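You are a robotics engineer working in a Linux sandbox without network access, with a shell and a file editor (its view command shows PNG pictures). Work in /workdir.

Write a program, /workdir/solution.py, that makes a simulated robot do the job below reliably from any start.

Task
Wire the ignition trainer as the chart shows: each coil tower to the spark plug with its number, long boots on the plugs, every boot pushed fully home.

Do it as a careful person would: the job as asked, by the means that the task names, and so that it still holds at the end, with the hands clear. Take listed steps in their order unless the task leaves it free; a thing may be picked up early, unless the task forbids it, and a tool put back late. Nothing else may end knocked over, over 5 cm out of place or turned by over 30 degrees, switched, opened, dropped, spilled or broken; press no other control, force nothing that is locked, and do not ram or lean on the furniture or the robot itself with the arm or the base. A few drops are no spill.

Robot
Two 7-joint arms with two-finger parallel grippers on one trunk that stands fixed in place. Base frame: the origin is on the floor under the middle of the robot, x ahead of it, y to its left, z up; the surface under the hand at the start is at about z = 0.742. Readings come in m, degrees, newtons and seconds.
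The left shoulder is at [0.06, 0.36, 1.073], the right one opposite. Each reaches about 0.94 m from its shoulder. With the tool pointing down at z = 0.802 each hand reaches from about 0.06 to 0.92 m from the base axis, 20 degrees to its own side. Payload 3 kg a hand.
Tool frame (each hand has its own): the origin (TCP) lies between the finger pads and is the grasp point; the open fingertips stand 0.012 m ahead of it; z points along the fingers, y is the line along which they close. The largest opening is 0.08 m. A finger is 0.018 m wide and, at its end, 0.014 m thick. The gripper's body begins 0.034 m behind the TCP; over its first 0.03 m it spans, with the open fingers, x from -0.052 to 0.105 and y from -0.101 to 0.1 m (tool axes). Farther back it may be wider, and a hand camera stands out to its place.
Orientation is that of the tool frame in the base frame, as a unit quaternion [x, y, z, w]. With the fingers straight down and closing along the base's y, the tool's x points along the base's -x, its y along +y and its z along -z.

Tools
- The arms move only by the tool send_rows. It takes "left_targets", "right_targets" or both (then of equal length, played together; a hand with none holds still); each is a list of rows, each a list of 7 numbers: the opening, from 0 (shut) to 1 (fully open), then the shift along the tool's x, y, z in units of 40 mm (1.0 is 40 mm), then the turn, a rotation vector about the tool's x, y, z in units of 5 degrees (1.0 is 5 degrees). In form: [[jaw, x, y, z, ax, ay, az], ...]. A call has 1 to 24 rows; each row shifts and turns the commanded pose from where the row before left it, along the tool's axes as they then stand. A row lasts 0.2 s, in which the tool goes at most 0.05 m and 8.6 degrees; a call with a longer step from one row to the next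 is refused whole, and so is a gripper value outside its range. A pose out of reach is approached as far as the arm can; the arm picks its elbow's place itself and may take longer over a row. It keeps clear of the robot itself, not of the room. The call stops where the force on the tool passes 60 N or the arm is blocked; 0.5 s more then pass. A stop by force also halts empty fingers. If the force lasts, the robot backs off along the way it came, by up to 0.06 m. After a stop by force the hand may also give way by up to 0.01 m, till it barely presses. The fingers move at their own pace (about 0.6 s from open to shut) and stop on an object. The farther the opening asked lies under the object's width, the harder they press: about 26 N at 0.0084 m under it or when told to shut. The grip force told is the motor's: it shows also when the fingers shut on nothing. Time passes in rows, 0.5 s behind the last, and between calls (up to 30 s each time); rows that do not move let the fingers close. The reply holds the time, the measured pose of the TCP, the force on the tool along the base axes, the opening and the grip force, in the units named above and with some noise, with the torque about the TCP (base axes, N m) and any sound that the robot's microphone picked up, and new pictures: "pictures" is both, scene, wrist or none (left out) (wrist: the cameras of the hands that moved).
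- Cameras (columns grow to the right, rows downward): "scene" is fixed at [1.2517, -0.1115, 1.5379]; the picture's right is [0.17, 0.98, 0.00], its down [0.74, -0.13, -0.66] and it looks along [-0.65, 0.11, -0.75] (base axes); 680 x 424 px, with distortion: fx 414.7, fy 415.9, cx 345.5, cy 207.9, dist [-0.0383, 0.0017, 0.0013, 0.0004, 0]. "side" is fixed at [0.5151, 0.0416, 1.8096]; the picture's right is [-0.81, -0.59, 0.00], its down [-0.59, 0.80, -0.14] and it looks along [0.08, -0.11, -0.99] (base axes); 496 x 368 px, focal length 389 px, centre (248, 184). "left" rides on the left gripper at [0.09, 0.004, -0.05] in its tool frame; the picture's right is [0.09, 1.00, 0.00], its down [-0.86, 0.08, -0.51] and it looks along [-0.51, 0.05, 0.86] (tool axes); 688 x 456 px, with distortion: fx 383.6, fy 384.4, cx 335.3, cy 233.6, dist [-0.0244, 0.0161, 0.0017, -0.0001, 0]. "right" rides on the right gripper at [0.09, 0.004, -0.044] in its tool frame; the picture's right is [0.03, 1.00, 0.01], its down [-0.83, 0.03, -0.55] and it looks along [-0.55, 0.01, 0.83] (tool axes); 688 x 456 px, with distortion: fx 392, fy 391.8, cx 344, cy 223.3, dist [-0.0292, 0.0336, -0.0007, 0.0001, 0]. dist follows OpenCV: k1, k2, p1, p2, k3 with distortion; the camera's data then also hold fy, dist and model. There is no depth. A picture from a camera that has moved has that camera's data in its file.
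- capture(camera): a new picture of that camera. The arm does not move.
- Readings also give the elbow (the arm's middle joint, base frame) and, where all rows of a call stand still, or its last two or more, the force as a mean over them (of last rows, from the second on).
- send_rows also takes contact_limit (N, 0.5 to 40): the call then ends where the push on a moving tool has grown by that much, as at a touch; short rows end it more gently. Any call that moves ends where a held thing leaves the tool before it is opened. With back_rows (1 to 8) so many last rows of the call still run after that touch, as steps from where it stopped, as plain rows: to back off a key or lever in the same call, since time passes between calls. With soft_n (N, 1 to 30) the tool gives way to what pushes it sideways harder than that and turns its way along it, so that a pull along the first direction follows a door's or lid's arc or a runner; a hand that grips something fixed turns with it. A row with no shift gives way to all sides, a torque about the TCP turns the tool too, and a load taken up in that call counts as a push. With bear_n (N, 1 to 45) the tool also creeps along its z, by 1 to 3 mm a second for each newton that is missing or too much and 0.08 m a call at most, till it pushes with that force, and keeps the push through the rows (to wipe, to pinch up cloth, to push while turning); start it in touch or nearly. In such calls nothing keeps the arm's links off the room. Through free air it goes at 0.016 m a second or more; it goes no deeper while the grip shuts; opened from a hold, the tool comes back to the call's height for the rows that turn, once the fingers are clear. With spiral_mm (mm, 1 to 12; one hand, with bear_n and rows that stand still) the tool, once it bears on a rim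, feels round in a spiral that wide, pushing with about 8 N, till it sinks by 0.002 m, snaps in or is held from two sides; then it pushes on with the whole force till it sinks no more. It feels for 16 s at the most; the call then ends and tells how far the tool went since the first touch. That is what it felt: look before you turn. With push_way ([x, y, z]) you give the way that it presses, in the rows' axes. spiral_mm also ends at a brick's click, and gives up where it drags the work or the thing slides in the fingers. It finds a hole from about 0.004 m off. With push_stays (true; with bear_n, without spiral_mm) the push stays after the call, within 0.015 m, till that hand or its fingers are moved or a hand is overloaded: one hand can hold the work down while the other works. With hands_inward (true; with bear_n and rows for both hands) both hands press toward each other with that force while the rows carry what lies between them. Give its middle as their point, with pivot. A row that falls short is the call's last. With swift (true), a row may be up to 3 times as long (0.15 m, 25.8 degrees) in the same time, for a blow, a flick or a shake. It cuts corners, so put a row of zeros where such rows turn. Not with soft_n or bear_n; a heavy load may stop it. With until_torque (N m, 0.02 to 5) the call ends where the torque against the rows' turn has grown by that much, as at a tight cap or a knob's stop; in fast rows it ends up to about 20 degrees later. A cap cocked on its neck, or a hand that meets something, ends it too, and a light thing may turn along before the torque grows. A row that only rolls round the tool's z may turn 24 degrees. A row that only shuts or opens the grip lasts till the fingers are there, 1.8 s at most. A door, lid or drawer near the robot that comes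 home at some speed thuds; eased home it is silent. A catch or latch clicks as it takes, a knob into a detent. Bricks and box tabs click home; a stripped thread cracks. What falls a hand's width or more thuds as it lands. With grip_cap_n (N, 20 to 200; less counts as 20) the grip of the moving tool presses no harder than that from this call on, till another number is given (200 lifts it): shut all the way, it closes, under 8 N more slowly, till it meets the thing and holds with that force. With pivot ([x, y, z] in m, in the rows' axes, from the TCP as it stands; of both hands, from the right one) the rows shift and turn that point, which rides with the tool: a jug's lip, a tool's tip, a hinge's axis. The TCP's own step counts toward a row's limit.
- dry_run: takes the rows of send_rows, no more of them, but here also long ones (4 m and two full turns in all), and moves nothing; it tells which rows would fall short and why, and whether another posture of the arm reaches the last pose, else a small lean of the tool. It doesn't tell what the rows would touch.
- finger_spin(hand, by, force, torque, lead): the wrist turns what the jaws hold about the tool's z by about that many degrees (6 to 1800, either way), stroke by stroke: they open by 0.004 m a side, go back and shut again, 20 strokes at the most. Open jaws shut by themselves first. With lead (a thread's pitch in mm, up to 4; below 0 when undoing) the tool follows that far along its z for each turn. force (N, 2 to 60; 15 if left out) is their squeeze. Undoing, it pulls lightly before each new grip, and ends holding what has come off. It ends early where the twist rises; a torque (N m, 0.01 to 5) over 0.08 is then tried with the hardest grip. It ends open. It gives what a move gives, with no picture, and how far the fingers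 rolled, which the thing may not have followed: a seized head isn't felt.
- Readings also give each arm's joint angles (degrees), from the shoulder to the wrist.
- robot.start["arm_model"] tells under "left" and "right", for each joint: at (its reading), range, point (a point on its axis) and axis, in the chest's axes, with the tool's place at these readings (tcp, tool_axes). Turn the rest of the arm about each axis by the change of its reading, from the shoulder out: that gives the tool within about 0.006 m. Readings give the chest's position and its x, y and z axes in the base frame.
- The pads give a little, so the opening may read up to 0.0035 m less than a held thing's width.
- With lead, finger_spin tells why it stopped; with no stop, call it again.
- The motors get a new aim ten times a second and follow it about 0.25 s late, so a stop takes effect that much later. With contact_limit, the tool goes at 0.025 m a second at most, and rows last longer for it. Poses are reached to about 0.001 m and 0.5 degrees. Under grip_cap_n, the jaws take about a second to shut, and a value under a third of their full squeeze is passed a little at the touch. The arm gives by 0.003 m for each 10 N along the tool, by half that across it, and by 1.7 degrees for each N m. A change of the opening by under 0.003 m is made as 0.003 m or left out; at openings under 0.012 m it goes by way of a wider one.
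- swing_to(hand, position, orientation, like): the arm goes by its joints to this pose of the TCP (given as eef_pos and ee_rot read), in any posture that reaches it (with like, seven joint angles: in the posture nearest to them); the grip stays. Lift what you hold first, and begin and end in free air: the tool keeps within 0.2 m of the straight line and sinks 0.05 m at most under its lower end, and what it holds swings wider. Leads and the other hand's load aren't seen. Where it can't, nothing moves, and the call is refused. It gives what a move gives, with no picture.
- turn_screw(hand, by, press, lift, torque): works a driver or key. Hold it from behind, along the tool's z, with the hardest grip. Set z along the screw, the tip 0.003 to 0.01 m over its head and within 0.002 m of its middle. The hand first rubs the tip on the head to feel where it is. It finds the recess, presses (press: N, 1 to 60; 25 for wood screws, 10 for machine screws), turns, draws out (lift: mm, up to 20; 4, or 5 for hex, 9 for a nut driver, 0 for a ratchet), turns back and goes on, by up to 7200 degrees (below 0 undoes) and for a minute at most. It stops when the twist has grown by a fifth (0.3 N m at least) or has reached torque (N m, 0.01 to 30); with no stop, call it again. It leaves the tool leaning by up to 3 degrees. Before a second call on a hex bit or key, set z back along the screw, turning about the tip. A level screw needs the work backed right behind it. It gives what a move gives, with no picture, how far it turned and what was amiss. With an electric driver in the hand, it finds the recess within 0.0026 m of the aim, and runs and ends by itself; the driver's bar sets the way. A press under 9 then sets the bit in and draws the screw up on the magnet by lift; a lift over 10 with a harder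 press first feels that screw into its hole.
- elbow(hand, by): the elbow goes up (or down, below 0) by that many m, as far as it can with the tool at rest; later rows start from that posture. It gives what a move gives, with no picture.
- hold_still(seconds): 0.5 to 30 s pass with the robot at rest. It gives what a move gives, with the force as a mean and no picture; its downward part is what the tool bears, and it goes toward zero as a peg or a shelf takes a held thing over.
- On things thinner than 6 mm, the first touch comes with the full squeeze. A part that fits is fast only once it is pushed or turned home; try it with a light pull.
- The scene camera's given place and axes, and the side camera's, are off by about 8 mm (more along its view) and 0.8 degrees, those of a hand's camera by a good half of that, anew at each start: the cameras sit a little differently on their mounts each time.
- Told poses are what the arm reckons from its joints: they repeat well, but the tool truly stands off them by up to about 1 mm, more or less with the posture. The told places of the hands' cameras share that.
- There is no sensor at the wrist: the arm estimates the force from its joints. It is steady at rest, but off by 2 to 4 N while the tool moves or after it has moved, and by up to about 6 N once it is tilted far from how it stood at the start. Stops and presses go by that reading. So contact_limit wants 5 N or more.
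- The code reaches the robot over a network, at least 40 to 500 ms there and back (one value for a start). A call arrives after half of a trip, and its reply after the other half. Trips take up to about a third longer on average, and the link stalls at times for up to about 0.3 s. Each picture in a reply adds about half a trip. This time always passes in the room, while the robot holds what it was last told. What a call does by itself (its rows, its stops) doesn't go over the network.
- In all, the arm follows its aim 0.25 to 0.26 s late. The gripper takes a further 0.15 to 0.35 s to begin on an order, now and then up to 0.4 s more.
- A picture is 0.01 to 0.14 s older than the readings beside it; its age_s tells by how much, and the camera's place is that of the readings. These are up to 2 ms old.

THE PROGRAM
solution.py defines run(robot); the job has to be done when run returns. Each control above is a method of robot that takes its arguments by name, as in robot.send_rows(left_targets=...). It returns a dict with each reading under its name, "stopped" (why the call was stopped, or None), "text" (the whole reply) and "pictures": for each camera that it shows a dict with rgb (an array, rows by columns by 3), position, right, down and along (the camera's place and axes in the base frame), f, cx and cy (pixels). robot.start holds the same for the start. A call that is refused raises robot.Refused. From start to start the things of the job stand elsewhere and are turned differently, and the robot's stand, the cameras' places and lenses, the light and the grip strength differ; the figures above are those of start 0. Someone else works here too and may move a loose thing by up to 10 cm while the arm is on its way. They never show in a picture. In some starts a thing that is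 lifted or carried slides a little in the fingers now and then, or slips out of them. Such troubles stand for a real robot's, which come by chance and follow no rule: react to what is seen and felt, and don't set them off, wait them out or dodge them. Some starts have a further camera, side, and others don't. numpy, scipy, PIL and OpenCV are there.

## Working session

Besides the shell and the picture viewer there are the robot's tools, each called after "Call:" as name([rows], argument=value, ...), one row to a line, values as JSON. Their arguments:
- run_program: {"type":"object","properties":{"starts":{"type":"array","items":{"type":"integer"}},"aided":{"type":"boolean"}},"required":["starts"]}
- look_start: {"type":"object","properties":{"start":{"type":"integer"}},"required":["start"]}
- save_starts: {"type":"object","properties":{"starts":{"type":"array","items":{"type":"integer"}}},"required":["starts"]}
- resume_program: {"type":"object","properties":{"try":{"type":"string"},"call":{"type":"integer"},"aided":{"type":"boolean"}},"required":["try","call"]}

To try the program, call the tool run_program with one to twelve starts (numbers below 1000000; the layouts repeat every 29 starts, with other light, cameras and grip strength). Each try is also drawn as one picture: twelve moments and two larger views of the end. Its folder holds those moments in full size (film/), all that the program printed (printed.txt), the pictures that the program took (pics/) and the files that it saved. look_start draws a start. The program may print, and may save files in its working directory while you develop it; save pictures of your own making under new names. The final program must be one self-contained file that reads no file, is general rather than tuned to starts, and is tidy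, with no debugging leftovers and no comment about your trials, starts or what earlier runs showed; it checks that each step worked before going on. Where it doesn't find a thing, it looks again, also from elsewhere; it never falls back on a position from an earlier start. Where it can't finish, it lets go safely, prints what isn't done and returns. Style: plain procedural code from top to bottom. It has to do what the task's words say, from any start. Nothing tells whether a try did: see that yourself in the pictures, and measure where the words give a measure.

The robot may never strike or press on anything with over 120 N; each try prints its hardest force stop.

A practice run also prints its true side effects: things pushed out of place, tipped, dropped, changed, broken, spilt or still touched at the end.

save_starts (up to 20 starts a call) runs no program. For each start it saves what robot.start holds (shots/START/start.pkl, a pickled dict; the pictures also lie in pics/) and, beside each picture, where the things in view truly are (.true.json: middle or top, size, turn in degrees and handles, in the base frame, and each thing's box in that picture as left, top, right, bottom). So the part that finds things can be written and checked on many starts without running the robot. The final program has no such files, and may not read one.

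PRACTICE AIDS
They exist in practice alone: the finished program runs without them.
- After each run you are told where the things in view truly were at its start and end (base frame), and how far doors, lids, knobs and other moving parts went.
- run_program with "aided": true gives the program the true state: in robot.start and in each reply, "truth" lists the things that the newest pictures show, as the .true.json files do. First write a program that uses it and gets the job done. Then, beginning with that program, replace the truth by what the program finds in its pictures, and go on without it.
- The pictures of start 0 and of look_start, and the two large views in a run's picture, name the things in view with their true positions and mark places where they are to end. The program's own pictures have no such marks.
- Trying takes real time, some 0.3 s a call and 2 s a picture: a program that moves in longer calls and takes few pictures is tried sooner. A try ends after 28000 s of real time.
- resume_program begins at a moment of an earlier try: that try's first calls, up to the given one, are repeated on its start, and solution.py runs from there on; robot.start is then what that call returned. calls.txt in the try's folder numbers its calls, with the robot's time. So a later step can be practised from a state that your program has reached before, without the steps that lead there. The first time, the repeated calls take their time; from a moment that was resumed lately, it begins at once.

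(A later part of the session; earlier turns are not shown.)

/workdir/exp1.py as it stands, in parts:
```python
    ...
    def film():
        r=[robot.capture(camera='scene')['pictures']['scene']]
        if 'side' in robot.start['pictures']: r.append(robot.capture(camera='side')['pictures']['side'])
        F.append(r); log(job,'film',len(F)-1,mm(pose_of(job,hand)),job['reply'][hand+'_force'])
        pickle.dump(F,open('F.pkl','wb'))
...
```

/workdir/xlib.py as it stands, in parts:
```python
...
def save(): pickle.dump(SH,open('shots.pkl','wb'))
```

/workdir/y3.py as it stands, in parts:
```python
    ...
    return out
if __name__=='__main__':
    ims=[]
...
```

View /workdir/v/a.png

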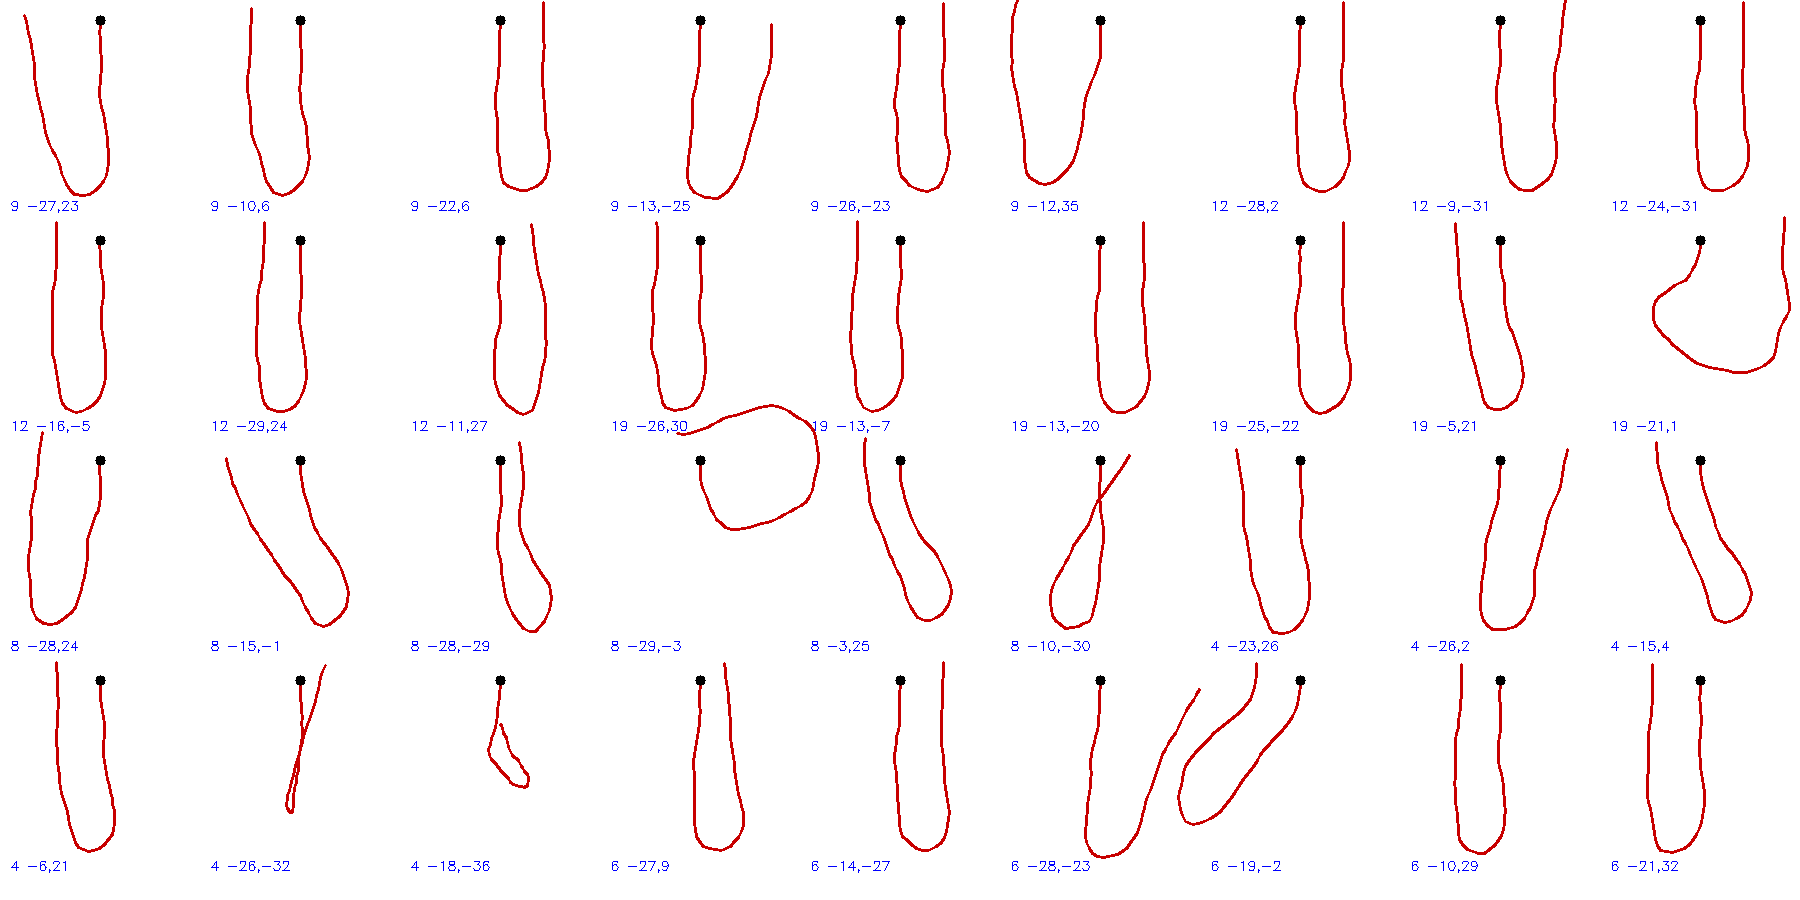

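```bash
cd /workdir && cat > rod.py <<'E'
"""my own toy model of a lead, for designing carry paths"""
import numpy as np, mujoco
from scipy.spatial.transform import Rotation as R
N=16; L=.433
def rest(hand):
    # long boot's tail at the origin pointing +x; hand=+1: short boot on the +y side
    t=np.linspace(0,np.pi,40); r=.028; x0=-.163
    p=np.r_[[[0,0],[-.08,0],[-.14,-.004]],np.c_[x0-r*np.sin(t),.024-r*np.cos(t)],[[-.08,.052],[.02,.048]]]
    s=np.r_[0,np.cumsum(np.linalg.norm(np.diff(p,axis=0),axis=1))]
    q=np.c_[[np.interp(np.linspace(0,s[-1],N+1),s,p[:,i]) for i in (0,1)]].T
    q*=L/np.linalg.norm(np.diff(q,axis=0),axis=1).sum()
    return np.c_[q[:,0],hand*q[:,1],0*q[:,0]]
def f(v): return ' '.join('%.6g'%x for x in v)
class Sim:
    def __init__(s,leads,EI=.002,lam=.06,ml=.015,ms=.012,mu=.7,edge=-.34,dt=.001):
        b='';eq='';mc=''
        for n,(hand,x,y,yaw,*z) in enumerate(leads):
            p=rest(hand); k=EI/(L/N)
            b+=f'<body name="L{n}" pos="{x} {y} {z[0] if z else .0096}" euler="0 0 {yaw}"><freejoint/><geom type="capsule" fromto=".012 0 0 .05 0 0" size=".0085" mass="{ml}"/>'
            for i in range(N):
                b+=f'<body name="c{n}_{i}" pos="{f(p[i]-p[max(i-1,0)])}"><joint type="ball" stiffness="{k}" damping="{k*.03}" armature="1e-6"/><geom type="capsule" fromto="0 0 0 {f(p[i+1]-p[i])}" size=".0035" mass="{lam*L/N}"/>'
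            b+=f'<body name="S{n}" pos="{f(p[N]-p[N-1])}"><joint type="ball" stiffness="{k}" damping="{k*.03}" armature="1e-6"/><geom type="capsule" fromto=".014 0 0 .029 0 0" size=".0095" mass="{ms}"/></body>'+'</body>'*(N+1)
            for e in 'LS':
                mc+=f'<body name="m{e}{n}" mocap="true"/>'; eq+=f'<weld body1="m{e}{n}" body2="{e}{n}" relpose="0 0 0 1 0 0 0" active="false" solref=".003 1" solimp=".999 .9999 .001"/>'
        xml=f'''<mujoco><option timestep="{dt}" integrator="implicitfast" cone="elliptic" impratio="10"/><default><geom friction="{mu} .005 .0001" solref=".004 1"/></default><worldbody>
        <geom type="box" pos="{edge+.5} 0 -.02" size=".5 1 .02"/><geom type="box" pos=".075 0 .04" size=".04 .335 .04"/>'''+''.join(f'<geom type="capsule" fromto=".024 {y} .0525 .04 {y} .0525" size=".004"/>' for y in (.3,.24,.18,-.18,-.24,-.3))+f'{b}{mc}</worldbody><equality>{eq}</equality></mujoco>'
        s.m=mujoco.MjModel.from_xml_string(xml); s.d=mujoco.MjData(s.m); mujoco.mj_forward(s.m,s.d); s.n=len(leads); s.pose={}; s.film=[]
    def wait(s,t): mujoco.mj_step(s.m,s.d,int(t/s.m.opt.timestep))
    def line(s,n):
        d=s.d; A=d.body(f'L{n}'); B=d.body(f'S{n}')
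        return np.array([A.xpos+.058*A.xmat[::3]]+[d.body(f'c{n}_{i}').xpos for i in range(N)]+[B.xpos,B.xpos+.038*B.xmat[::3]])
    def boot(s,n,e):
        b=s.d.body('LS'[e]+str(n)); a=b.xmat[::3]
        return np.r_[b.xpos+.027*a,np.degrees(np.arctan2(a[1],a[0])),np.degrees(np.arcsin(a[2])),0]
    @staticmethod
    def rot(p): return R.from_euler('ZYX',[p[3],-p[4],p[5]],degrees=True)
    def grab(s,n,e,mid=0):
        p=s.boot(n,e); p[3]=(p[3]-mid+180)%360-180+mid; s.k=2*n+e; s.p=p
        s.rel=s.rot(p).inv()*R.from_matrix(s.d.body('LS'[e]+str(n)).xmat.reshape(3,3)); s.put(p); s.d.eq_active[s.k]=1; return p
    def put(s,p):
        r=s.rot(p); s.d.mocap_pos[s.k]=p[:3]-.027*r.as_matrix()[:,0]; s.d.mocap_quat[s.k]=np.roll((r*s.rel).as_quat(),1); s.p=np.array(p,float)
    def go(s,*poses,v=.2):
        for q in poses:
            q=np.r_[q,[0]*(6-len(q))]; p=s.p.copy(); T=max(np.linalg.norm(q[:3]-p[:3])/v,np.abs(q[3:]-p[3:]).sum()/40,.02); n=int(T/.01)
            for i in range(n):
                s.put(p+(q-p)*(i+1)/n); s.wait(.01)
                if i%30==0: s.film.append([s.line(k) for k in range(s.n)])
    def free(s): s.d.eq_active[s.k]=0
E
cat > /tmp/t.py <<'E'
import sys,time; sys.path.insert(0,'/workdir')
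from rod import *
np.set_printoptions(precision=3,suppress=True)
for EI in (.0015,.002,.003,.004):
  for ml,ms in ((.015,.012),(.02,.008),(.008,.004)):
    out=[]
    for e in (1,0):
        s=Sim([(1,-.12,.5,0,.6)],EI=EI,ml=ml,ms=ms); p=s.grab(0,e); s.m.opt.viscosity=.3; t=time.time(); s.wait(3)
        out+=[s.boot(0,1-e)[:3]-p[:3]]+([s.line(0)[9]-p[:3]] if e else [])
    print(EI,ml,ms,*out,round(time.time()-t,1))
E
python /tmp/t.py
```

```text
0.0015 0.015 0.012 [-0.088 -0.039 -0.38 ] [-0.134  0.057 -0.17 ] [-0.078  0.047 -0.369] 0.6
0.0015 0.02 0.008 [-0.09  -0.029 -0.393] [-0.121  0.057 -0.175] [-0.065  0.059 -0.349] 0.6
0.0015 0.008 0.004 [-0.073 -0.062 -0.347] [-0.155  0.051 -0.158] [-0.039  0.075 -0.314] 0.7
0.002 0.015 0.012 [-0.086 -0.046 -0.351] [-0.163  0.051 -0.152] [-0.071  0.052 -0.337] 0.7
0.002 0.02 0.008 [-0.092 -0.037 -0.369] [-0.149  0.055 -0.161] [-0.054  0.061 -0.311] 0.7
0.002 0.008 0.004 [-0.064 -0.065 -0.307] [-0.183  0.04  -0.138] [-0.024  0.071 -0.269] 0.7
0.003 0.015 0.012 [-0.078 -0.051 -0.296] [-0.201  0.031 -0.119] [-0.057  0.053 -0.28 ] 0.7
0.003 0.02 0.008 [-0.089 -0.045 -0.321] [-0.19   0.039 -0.13 ] [-0.037  0.057 -0.251] 0.7
0.003 0.008 0.004 [-0.05  -0.061 -0.243] [-0.212  0.019 -0.104] [-0.008  0.062 -0.205] 0.6
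0.004 0.015 0.012 [-0.071 -0.051 -0.253] [-0.218  0.016 -0.093] [-0.046  0.051 -0.239] 0.6
0.004 0.02 0.008 [-0.083 -0.047 -0.279] [-0.212  0.023 -0.103] [-0.026  0.053 -0.209] 0.6
0.004 0.008 0.004 [-0.042 -0.057 -0.198] [-0.223  0.006 -0.081] [ 0.001  0.057 -0.164] 0.7
```

```bash
cd /workdir && sed -i 's/EI=.002,lam=.06,ml=.015,ms=.012/EI=.003,lam=.06,ml=.02,ms=.009/' rod.py && cat >> rod.py <<'E'
import cv2
def sketch(states,title='',sc=450,film=()):
    im=np.full((int(.62*sc),int(1.25*sc),3),255,np.uint8)
    P=lambda p:(np.c_[.78-np.asarray(p)[:,1],.16-np.asarray(p)[:,0]]*sc).astype(np.int32)
    cv2.polylines(im,[P([[-.34,1],[-.34,-1]])],False,(0,0,0),1); cv2.polylines(im,[P([[.03,.335],[.03,-.335],[.11,-.335],[.11,.335]])],True,(0,0,200),1)
    for y in (.3,.24,.18,-.18,-.24,-.3,.102,.064,.019,-.019,-.064,-.102): cv2.polylines(im,[P([[0,y],[.03,y]])],False,(0,0,200),2)
    for y in (.4,.5,.6,.7):
        for x in (0,-.1,-.2,-.3): cv2.circle(im,tuple(map(int,P([[x,y]])[0])),1,(0,0,0),-1)
    for fr in film:
        for l in fr:
            for q in P(l[l[:,2]<.016]): cv2.circle(im,tuple(map(int,q)),1,(255,200,120),-1)
    for st,c in zip(states,[(190,190,190),(0,160,0),(220,0,0),(200,0,200)]):
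        for l in st:
            cv2.polylines(im,[P(l)],False,c,2,cv2.LINE_AA); cv2.polylines(im,[P(l[:2])],False,(0,0,0) if c[0]!=190 else c,6); cv2.polylines(im,[P(l[-2:])],False,c,7)
    cv2.putText(im,title,(5,14),0,.45,(0,0,0),1); im[-1]=0; im[:,-1]=0
    return im
def sheet(ims,cols=3):
    from PIL import Image
    ims=list(ims)
    while len(ims)%cols: ims.append(ims[0]*0+255)
    Image.fromarray(np.vstack([np.hstack(ims[k:k+cols]) for k in range(0,len(ims),cols)])).save('/workdir/v/a.png')
E
cat > /tmp/t.py <<'E'
import sys,time; sys.path.insert(0,'/workdir')
from rod import *
np.set_printoptions(precision=3,suppress=True)
ims=[]
for mu in (.3,.6,1.):
    s=Sim([(1,-.26,.30,-75)],mu=mu,edge=-.33); s.wait(.3); a=[s.line(0)]; p=s.grab(0,1); s.go([*p[:2],.1,p[3]],[-.023,.064,.1,0],[-.023,.064,.0525,0],v=.075); s.wait(.5); ims.append(sketch([a,[s.line(0)]],'19 mu %g'%mu,film=s.film))
    s=Sim([(1,-.27,.23,-120)],mu=mu); s.wait(.3); a=[s.line(0)]; p=s.grab(0,1); s.go([*p[:2],.5,p[3]],[-.12,.36,.5],[-.12,.33,.36],[-.1,.24,.27],[-.07,.14,.17],[-.03,.064,.07],[-.09,.064,.015],v=.075); s.free(); s.wait(1); ims.append(sketch([a,[s.line(0)]],'9 mu %g'%mu,film=s.film))
    s=Sim([(-1,-.1,.3,-65)],mu=mu); s.wait(.3); a=[s.line(0)]; p=s.grab(0,0); s.go([*p[:2],.5,p[3]],[-.12,.02,.5],[-.12,.04,.36],[-.1,.12,.27],[-.08,.22,.17],[-.06,.3,.07],[-.12,.3,.012],v=.075); s.free(); s.wait(1); ims.append(sketch([a,[s.line(0)]],'8 mirrored mu %g'%mu,film=s.film))
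sheet(ims)
E
python /tmp/t.py
```

```text
(no output)
```

View /workdir/v/a.png

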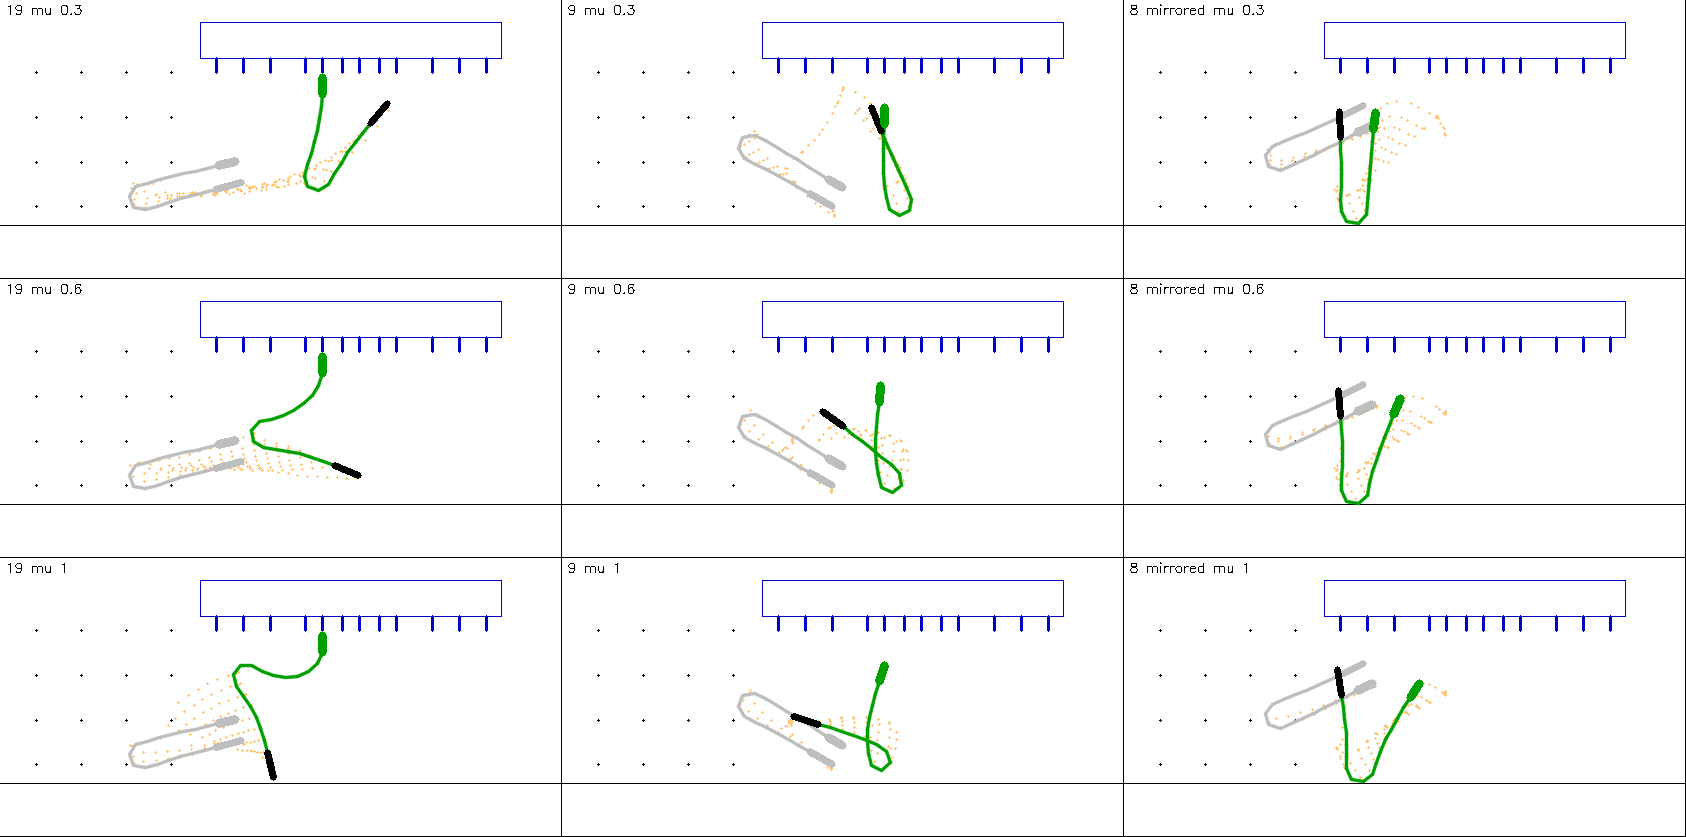

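```bash
cd /workdir && cat > /tmp/t.py <<'E'
import sys,time; sys.path.insert(0,'/workdir')
from rod import *
from multiprocessing import Pool
np.set_printoptions(precision=3,suppress=True)
def one(a):
    h,W,mu,EI=a; yp=.24
    W=[[w[0],yp+w[1],w[2],w[3]] for w in W]
    s=Sim([(h,W[0][0],W[0][1],W[0][3],.4)],mu=mu,EI=EI); s.grab(0,0); s.m.opt.viscosity=.3; s.wait(1.5); s.m.opt.viscosity=0
    s.go(*W,[-.053,yp,.0525],v=.15); s.go([-.012,yp,.0525],v=.05); s.wait(.5)
    return s.line(0),s.film,s.boot(0,1)
Ws=[[[-.06,.25,.3,0],[-.06,.12,.16,0]],
    [[-.1,.35,.3,0],[-.1,.2,.2,0],[-.08,.05,.1,0]],
    [[-.1,.3,.3,40],[-.1,.15,.2,40],[-.08,.03,.1,20]],
    [[-.1,.3,.3,-40],[-.1,.15,.2,-40],[-.08,.03,.1,-20]],
    [[-.15,.35,.3,80],[-.12,.15,.24,60],[-.08,0,.15,30]]]
if __name__=='__main__':
    ims=[]
    with Pool(2) as P:
        for W in Ws:
            for h in (1,-1):
                r=P.map(one,[(h,W,mu,EI) for mu,EI in((.6,.0036),(.9,.003),(1.3,.0024))])
                ims.append(sketch([[]]+[[x[0]] for x in r],str(W).replace(' ',''),film=r[1][1]))
    sheet(ims,2)
E
time python /tmp/t.py
```

```text
real	0m19.596s
user	0m28.154s
sys	0m0.171s
```

View /workdir/v/a.png

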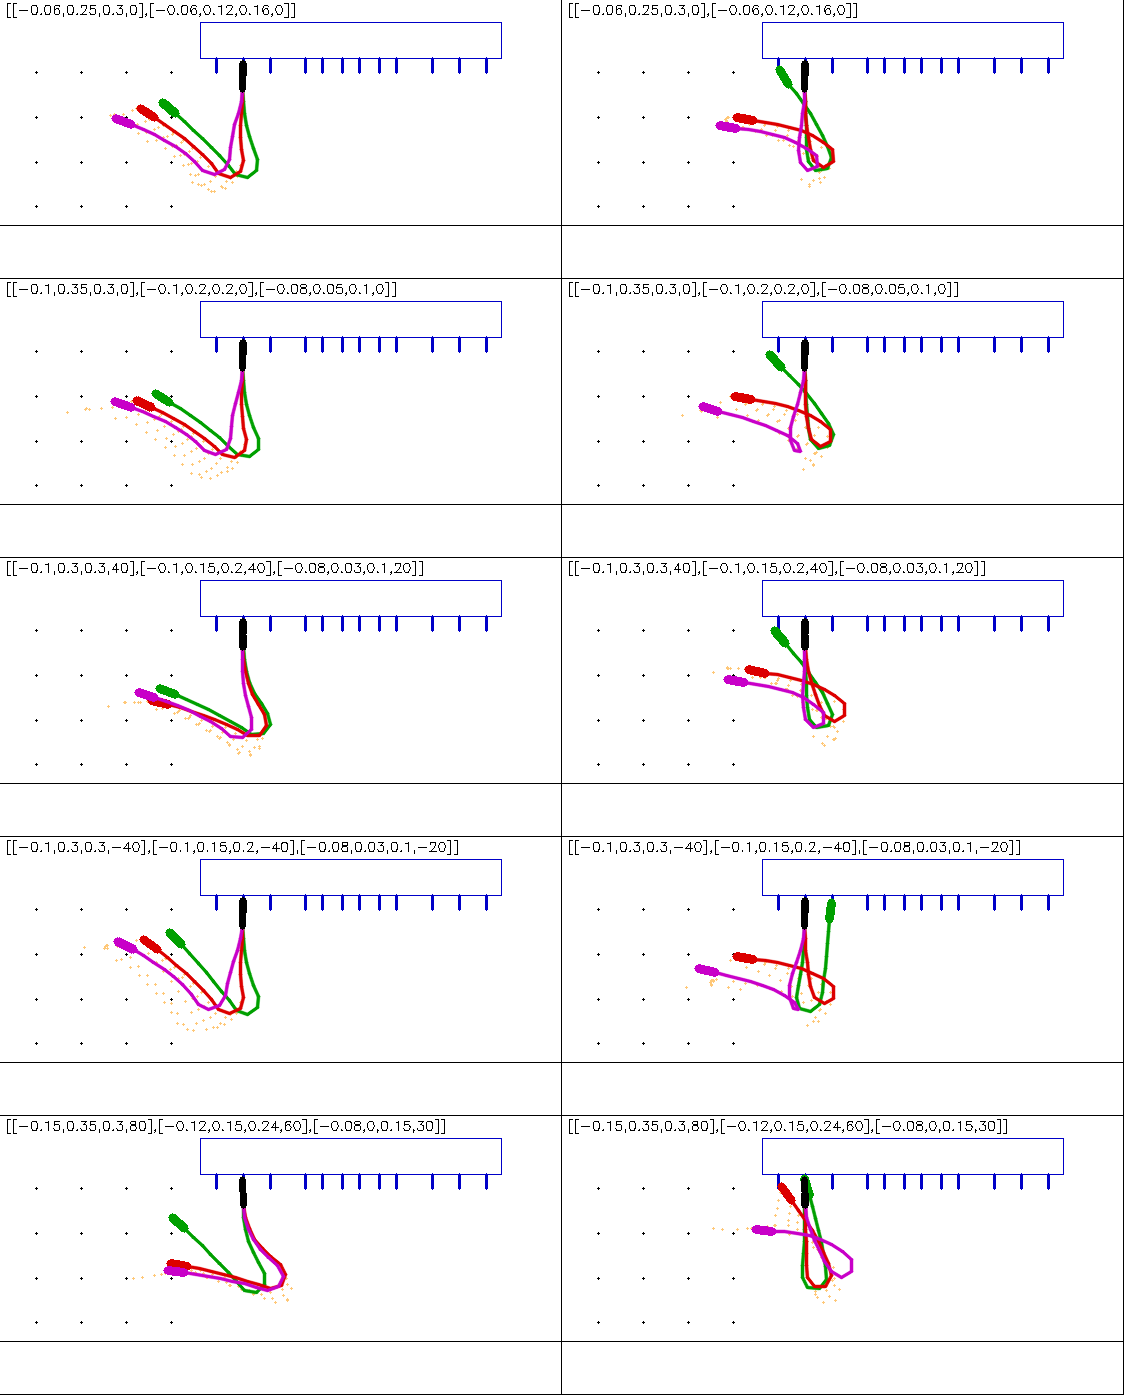

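```bash
cd /workdir && cat > /tmp/t.py <<'E'
import sys,time; sys.path.insert(0,'/workdir')
from rod import *
from multiprocessing import Pool
np.set_printoptions(precision=3,suppress=True)
def one(a):
    h,yp,yt,mode,mu,EI=a
    s=Sim([(h,-.08,yp+.25,0,.4)],mu=mu,EI=EI); s.grab(0,0); s.m.opt.viscosity=.3; s.wait(1.5); s.m.opt.viscosity=0
    s.go([-.08,yp+.25,.3],[-.053,yp,.0525],v=.15); s.go([-.012,yp,.0525],v=.05); s.wait(.5)
    p=s.grab(0,1); s.film=[]
    if mode==0: s.go([*p[:2],.12,p[3]],[-.06,yp,.2,0],[-.023,yt,.15],[-.023,yt,.0525],[.004,yt,.0525])
    else: s.go([*p[:2],.25,p[3]],[-.06,yp,.38,0],[-.023,yt,.2],[-.023,yt,.0525],[.004,yt,.0525])
    s.wait(.5)
    F=s.d.efc_force[:12]
    return s.line(0),s.film,F
if __name__=='__main__':
    ims=[]
    with Pool(2) as P:
      for h in (1,-1):
        for mode in (0,1):
            for yp,yt in ((.3,.102),(.18,.019),(.24,-.064)):
                r=P.map(one,[(h,yp,yt,mode,mu,EI) for mu,EI in((.9,.003),(1.3,.0024))])
                ims.append(sketch([[]]+[[x[0]] for x in r],'h%d mode %d zmax %.2f F %.1f'%(h,mode,r[0][0][:,2].max(),np.linalg.norm(r[0][2][:3])),film=r[0][1]))
    sheet(ims,3)
E
time python /tmp/t.py
```

```text
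real	0m19.136s
user	0m35.069s
sys	0m0.155s
```

View /workdir/v/a.png

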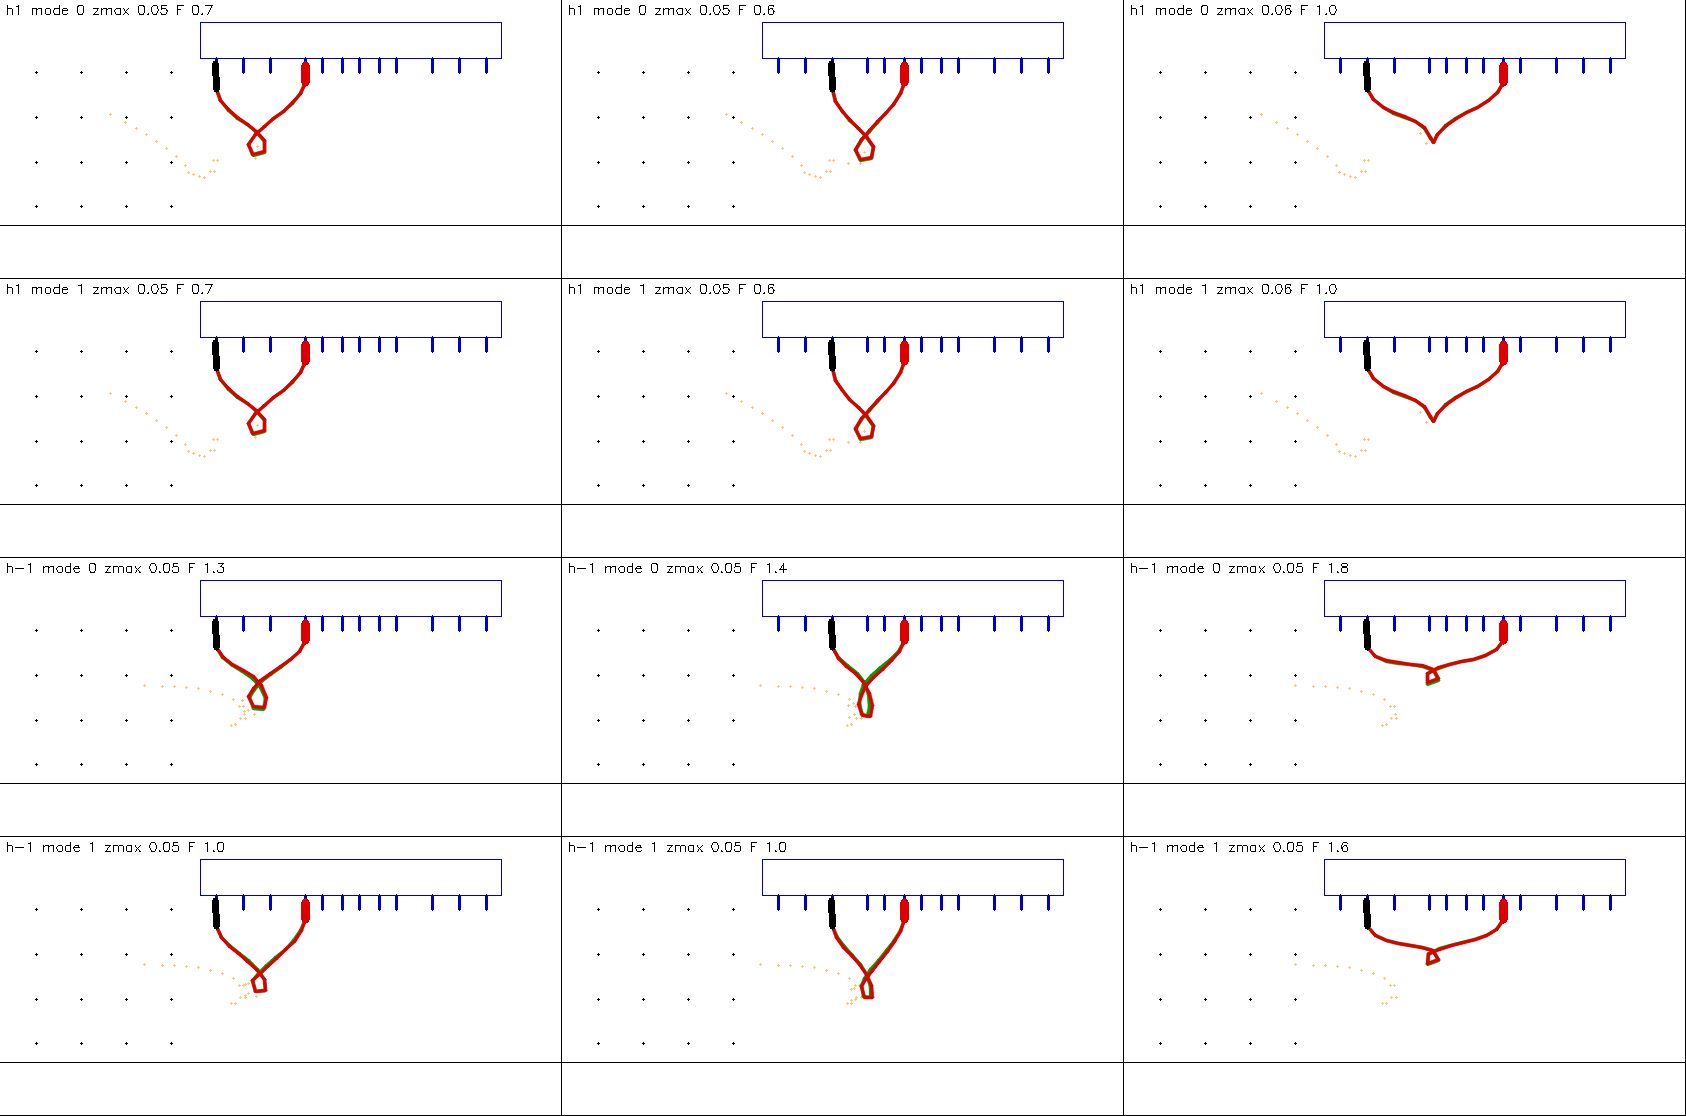

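```bash
cd /workdir && cat lg.sh; grep -n -B7 -A2 "60 N\|passed\|blocked" runs/009_start6/log.txt | cut -c1-330 | head -30; cat story.py pics.py; cat src/d_trainer.py | sed -n 1,108p
```

```text
#!/bin/bash
# condensed log
grep -v 'contact_limit.: [0-9]*}  *$' /workdir/runs/$1/log.txt | grep -v -E '\] (coil|fit|digits|cable again)|^ ' | sed -E "s/stopped in row [0-9]+ \((left|right) hand\): //; s/; the commanded pose[^H]*//; s/it sank and bears again, or is held from two sides/SANK /; s/the force on the tool changed by as much as was asked/TOUCH /; s/'//g; s/  +/ /g; s/(0\.[0-9]{5})[0-9]+/\1/g"
167-[1074 p152] survey 6 P3 P9 g29 m8 | -28,-23:0.7 -17,-19:1.0 g21 m14 | -6,0:0.5 -10,2:1.0 g12 m5 | -2,6:0.4 P7 g5 m5 | -2,-2:0.4 -3,-1:0.9 g4 m1 | P4 -7,-2:0.0 g0 m0
168-[1085 p154] survey 8 P3 P9 g28 m8 | -28,-23:0.6 -17,-19:1.0 g21 m12 | -6,0:0.4 -10,2:1.0 g7 m1 | -2,6:0.4 P7 g5 m5 | -3,-2:0.4 -3,-1:0.9 g2 m0 | P4 -7,-2:0.0 g0 m0
169-[1098 p154] PLAN left long cable 203 post None cost -1.2 (-103.7 -100.3 61.9 228 -30 0) -> (-191.8 27.2 15.4 253 -30 0)
170-[1105 p155] cable again [0.59 0.58 1.09 0.7  0.31 0.29 0.19 0.17 0.31 0.33 0.63 0.98 1.19]
171-[1109 p155]     left (-104.9 -100.1 61.5 -132 -30 -0) F [-3. -0. -2.] gap 0.0218 {'contact_limit': 8}  
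172-[1111 p155] shut depth 2.8 (3.0) squeeze 0.7 27.0
173-[1115 p155]     left (-147.0 -67.9 83.8 -123 -29 0) F [ 3. -7. -2.] gap 0.0063 {'contact_limit': 15} stopped in row 6 (left hand): the force on the tool changed by as much as was asked; the commanded pose now lies on the row's line, as far along as the tool got 
174:[1122 p155]     left (-175.4 -44.7 190.8 -105 -26 -1) F [ 1.  2. -1.] gap 0.08 {} stopped in row 4 (left hand): the force on the tool passed its limit at 89 N (the readings are from after the stop); the commanded pose is now the measured one 
175:[1122 p155]     right (-277.2 -455.8 307.4 -0 -15 -0) F [-1.  2. -0.] gap 0.08 {} stopped in row 4 (left hand): the force on the tool passed its limit at 89 N (the readings are from after the stop); the commanded pose is now the measured one 
176-[1127 p159] survey 4 P3 P9 g29 m16 | -28,-23:0.6 -17,-19:1.0 g21 m21 | -25,-6:0.9 -8,-13:0.6 g21 m2 | -7,-1:0.9 -8,2:0.6 g16 m14 | -3,8:0.4 P7 g3 m1 | P4 -22,-39:0.0 g0 m0
177-[1136 p161] survey 6 P3 P9 g29 m8 | P4 P7 g25 m10 | -25,-6:0.9 -8,-13:0.7 g23 m9 | -28,-23:0.6 -17,-19:1.0 g21 m21 | -7,-1:0.9 -3,-1:0.9 g6 m4 | -28,-20:0.0 -19,10:1.0 g0 m0
"""story.py run [first [last]] : top-view sketch of each survey with the plan"""
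from off import *
d=sys.argv[1]; K,E=load_run(d)
S=[(e,E[i+1] if i+1<len(E) and E[i+1]['kind']=='plan' else None) for i,e in enumerate(E) if e['kind']=='survey']
a=int(sys.argv[2]) if len(sys.argv)>2 else 0; b=int(sys.argv[3]) if len(sys.argv)>3 else len(S)
ims=[]; c=.0023
px=lambda p:(np.stack([(.55-p[...,1])/c,(.09-p[...,0])/c],-1)*8).astype(np.int32)
for n,(e,p) in list(enumerate(S))[a:b]:
    im=np.full((int(.55/c),int(1.1/c),3),90,np.uint8); im[-1]=0; im[:,-1]=0
    for y in POST_Y: cv2.polylines(im,[px(np.array([[0,y],[.04,y]]))],False,(200,200,200),2,cv2.LINE_AA,3)
    cv2.polylines(im,[px(np.array([[e['job'].get('edge',-.345),-1],[e['job'].get('edge',-.345),1]]))],False,(40,40,40),1,cv2.LINE_AA,3)
    for l,col in zip(e['leads'],COL):
        done=all(x['post'] is not None for x in l['boots'])
        cv2.polylines(im,[px(l['cable'])],False,(200,40,40) if done else col,1,cv2.LINE_AA,3)
        for x in l['boots']: cv2.polylines(im,[px(boot_point(x,np.array([0.004,x['kind']['length']-.004])))],False,(0,0,0) if x['kind'] is LONG else (190,190,215),4 if x['score']>.45 else 1,cv2.LINE_AA,3)
    t='%d t%.0f p%d v%d'%(n,e['time'],e['ids'][0],len(e['ids']))
    if p:
        p=p['plan']; cv2.arrowedLine(im,*px(np.array([p['pose'],p['goal']])).tolist(),(255,160,0) if p['hand']=='left' else (120,200,255),1,cv2.LINE_AA,3,.08); t+=' %s %s'%(p['hand'][0],p['post'])
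    cv2.putText(im,t,(3,13),0,.45,(255,255,255),1,cv2.LINE_AA); ims.append(im)
mont(ims,3,'v/a.png')
"""pics.py run cols scale id id ... (suffix d: draw leads)"""
from off import *
d=sys.argv[1]; K,E=load_run(d); ims=[]
for a in sys.argv[4:]:
    i=int(a.rstrip('d')); e=[e for e in E if i in e.get('ids',[])]
    v=views_of(K,E[0],[i])[0]
    ims.append(draw(v,e[0]['leads'] if e and a.endswith('d') else []))
mont(ims,int(sys.argv[2]),'v/a.png',float(sys.argv[3]))
# ---------------------------------------------------------------- finding the trainer

def square_edges(view, grid, cell, band):
    """How much brighter it is inside than outside each of the four sides of a label at each grid point."""
    light = np.sqrt(sample(view["rgb"].mean(2), project(view, grid)))
    half = round(LABEL_SIDE / 2 / cell)
    sides = []
    for axis in (0, 1):
        slope = ndimage.gaussian_filter1d(light, band / cell, axis, order=1) * band / cell
        slope = ndimage.uniform_filter1d(slope, 2 * half - 1, 1 - axis)
        sides += [np.roll(slope, half, axis), -np.roll(slope, -half, axis)]
    return np.array(sides)


def find_coil(view, middle, half_x, half_y, yaws):
    """The row of six tower labels in a view, as a frame [x, y, z, yaw] within the view's, or None."""
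    best, found, cell = 0.35, None, 0.002
    for yaw, z in itertools.product(yaws, np.arange(-0.03, 0.031, 0.01)):
        turn = about_z(yaw)
        grid = level_grid([0, 0, z + LABELS[6, 2]], half_x, half_y, cell) @ turn.T + middle
        squares = cv2.GaussianBlur(np.maximum(square_edges(view, grid, cell, 0.002).min(0), 0), (0, 0), 0.7)
        row = np.array([np.roll(squares, -round(y / cell), 1) for y in POST_Y[TOWERS]])
        score = np.prod(row, 0) ** (1 / 6)
        if score.max() > best:
            best = score.max()
            found = np.r_[grid.reshape(-1, 3)[score.argmax()] - turn @ (LABELS[6] * [1, 0, 1]), yaw]
    log(None, 'coil', round(best, 2), found)  #DBG
    return found


def label_pixels(view, posts, within):
    """The pixel of the middle of each of these posts' labels that shows near its expected place."""
    pixels, cell = {}, 0.00025
    for post in posts:
        grid = level_grid(LABELS[post], within + 0.016, within + 0.016, cell)
        margin = round(0.016 / cell)
        sides = square_edges(view, grid, cell, 0.0007)[:, margin:-margin, margin:-margin]
        score = np.prod(np.maximum(sides, 0), 0) ** 0.25
        i, j = np.unravel_index(score.argmax(), score.shape)
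        if score.max() > 0.12 and 0 < min(i, j) and max(i, j) < len(score) - 1:
            pixels[post] = project(view, grid[i + margin, j + margin])
    return pixels


def fit_to_labels(job, pictures, marks):
    """Fit the trainer's frame and the errors of both camera mounts; gives the median miss in pixels."""
    def misses(x):
        errors = {"left": x[4:10], "right": x[10:]}
        found = [project(placed(picture, x[:4], errors), LABELS[list(mark)]) - list(mark.values())
                 for picture, mark in zip(pictures, marks) if mark]
        return np.r_[np.concatenate(found).ravel(), x[4:] * np.tile([30, 30, 30, 0.7, 0.7, 0.7], 2)]

    start = np.r_[job["frame"], job["errors"]["left"], job["errors"]["right"]]
    fit = least_squares(misses, start, loss="soft_l1", f_scale=0.5, x_scale="jac")
    job["frame"], job["errors"] = fit.x[:4], {"left": fit.x[4:10], "right": fit.x[10:]}
    log(job, 'fit', [len(m) for m in marks], np.percentile(np.abs(fit.fun), [50, 90, 99]), fit.x)  #DBG
    return np.median(np.abs(fit.fun))


def calibrate(job, pictures):
    """Refine the trainer's frame and the camera mounts: first by the tower labels, then by all."""
    marks = []
    for picture in pictures:
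        coil = find_coil(placed(picture, job["frame"], job["errors"]), [0.05, 0, 0], 0.07, 0.17, [-2, 0, 2])
        marks.append({})
        if coil is not None:
            frame = job["frame"] + np.r_[about_z(job["frame"][3]) @ coil[:3], coil[3]]
            marks[-1] = label_pixels(placed(picture, frame, job["errors"]), TOWERS, 0.005)
    if any(sum(len(m) > 3 for p, m in zip(pictures, marks) if p["hand"] == hand) < 3 for hand in SIDES):
        return False
    miss = fit_to_labels(job, pictures, marks)
    for within in (0.004, 0.002):
        marks = [label_pixels(placed(p, job["frame"], job["errors"]), range(12), within) for p in pictures]
        miss = fit_to_labels(job, pictures, marks)
    for hand in SIDES:
        places, axes = zip(*(picture["mount"] for picture in pictures if picture["hand"] == hand))
        told = np.mean(places, 0), Rotation.from_matrix(axes).mean().as_matrix()
        job["mount"][hand] = corrected(told, job["errors"][hand])
    return miss < 0.8


def find_trainer(job):
    """Look out for the trainer from several places, and calibrate on it from all round."""
    for x, y, yaw, pitch in [(0.42, 0, 0, 0), (0.45, 0, 0, 15), (0.42, 0.15, 15, 5), (0.42, -0.15, -15, 5),
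                             (0.42, 0, 0, -20)]:
        job["frame"] = np.array([0, 0, ROUGH_TABLE_Z, 0])
        job["errors"] = {hand: np.zeros(6) for hand in SIDES}
        move_both(job, {hand: [x, y + 0.15 * side, 0.38, yaw - 10 * side, pitch, 0] for hand, side in SIDES.items()})
        pictures = [take_picture(job, hand) for hand in SIDES]
        job["mount"] = {picture["hand"]: picture["mount"] for picture in pictures}
        job["focal"] = {picture["hand"]: picture["focal"][0] for picture in pictures}
        views = (placed(picture, job["frame"], job["errors"]) for picture in pictures)
        coils = (find_coil(view, [0.7, y, 0], 0.35, 0.45, range(-45, 46, 3)) for view in views)
        coil = next((coil for coil in coils if coil is not None), None)
        if coil is None:
            continue
        job["frame"] = job["frame"] + coil
        for hand, side in SIDES.items():
            move_both(job, {each: lookout(job, each, *REST) for each in SIDES if each != hand})
            for turn, lean in [(-50, 0), (0, 22), (45, 0), (0, -22)]:
                distance = job["focal"][hand] / 1500
                move(job, hand, aimed(job, hand, [0.02, 0.07 * side, 0.078], distance, turn * side, lean))
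                pictures.append(take_picture(job, hand))
        if calibrate(job, pictures):
            return [placed(picture, job["frame"], job["errors"]) for picture in pictures]
    return None
```

```bash
cd /workdir && cat > /tmp/t.py <<'E'
import sys,time; sys.path.insert(0,'/workdir')
from rod import *
from multiprocessing import Pool
def grab_cable(s,i,e):
    # weld mocap e to segment i; the pose's x points toward boot e
    l=s.line(0); a=(l[i+1]-l[i+2])*(1 if e==0 else -1); a/=np.linalg.norm(a); b=s.d.body(f'c0_{i}')
    p=np.r_[b.xpos+.027*a,np.degrees(np.arctan2(a[1],a[0])),np.degrees(np.arcsin(a[2])),0]; s.k=e; s.m.eq_obj2id[e]=b.id
    s.rel=s.rot(p).inv()*R.from_matrix(b.xmat.reshape(3,3)); s.put(p); s.d.eq_active[e]=1; return p
def one(a):
    e,i,fw,lat,mu,EI=a
    s=Sim([(1,-.15,.2,-90)],mu=mu,EI=EI); s.wait(.3)
    p=s.grab(0,e) if i is None else grab_cable(s,i,e)
    d=0 if i is None else .027*((i if e==0 else 15-i)+(e==1)); h=1 if e==0 else -1
    g=np.array([-.02-d,.55,.012 if i is None else .006,0])
    s.go([*p[:2],.36,p[3]],g+[fw,lat*h,.35,0]); s.wait(.7); s.film=[]; low=s.line(0)[:,2].min(); s.go(g+[0,0,.05,0],v=.15); s.go(g,v=.05); s.free(); s.wait(1)
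    return s.line(0),s.film,low
if __name__=='__main__':
    ims=[]
    with Pool(2) as P:
      for e,i in ((1,None),(0,2),(0,5),(1,13),(1,10)):
        for fw,lat in ((0,0),(.08,0),(.08,.06)):
            r=P.map(one,[(e,i,fw,lat,mu,EI) for mu,EI in((.8,.0034),(1.3,.0024))])
            ims.append(sketch([[]]+[[x[0]] for x in r],'e%d seg %s fw %g lat %g low %.2f zmax %.2f'%(e,i,fw,lat,r[1][2],r[1][0][:,2].max()),film=r[0][1])[:240,:330])
    sheet(ims,3)
E
time python /tmp/t.py
```

```text
real	0m19.699s
user	0m35.018s
sys	0m0.235s
```

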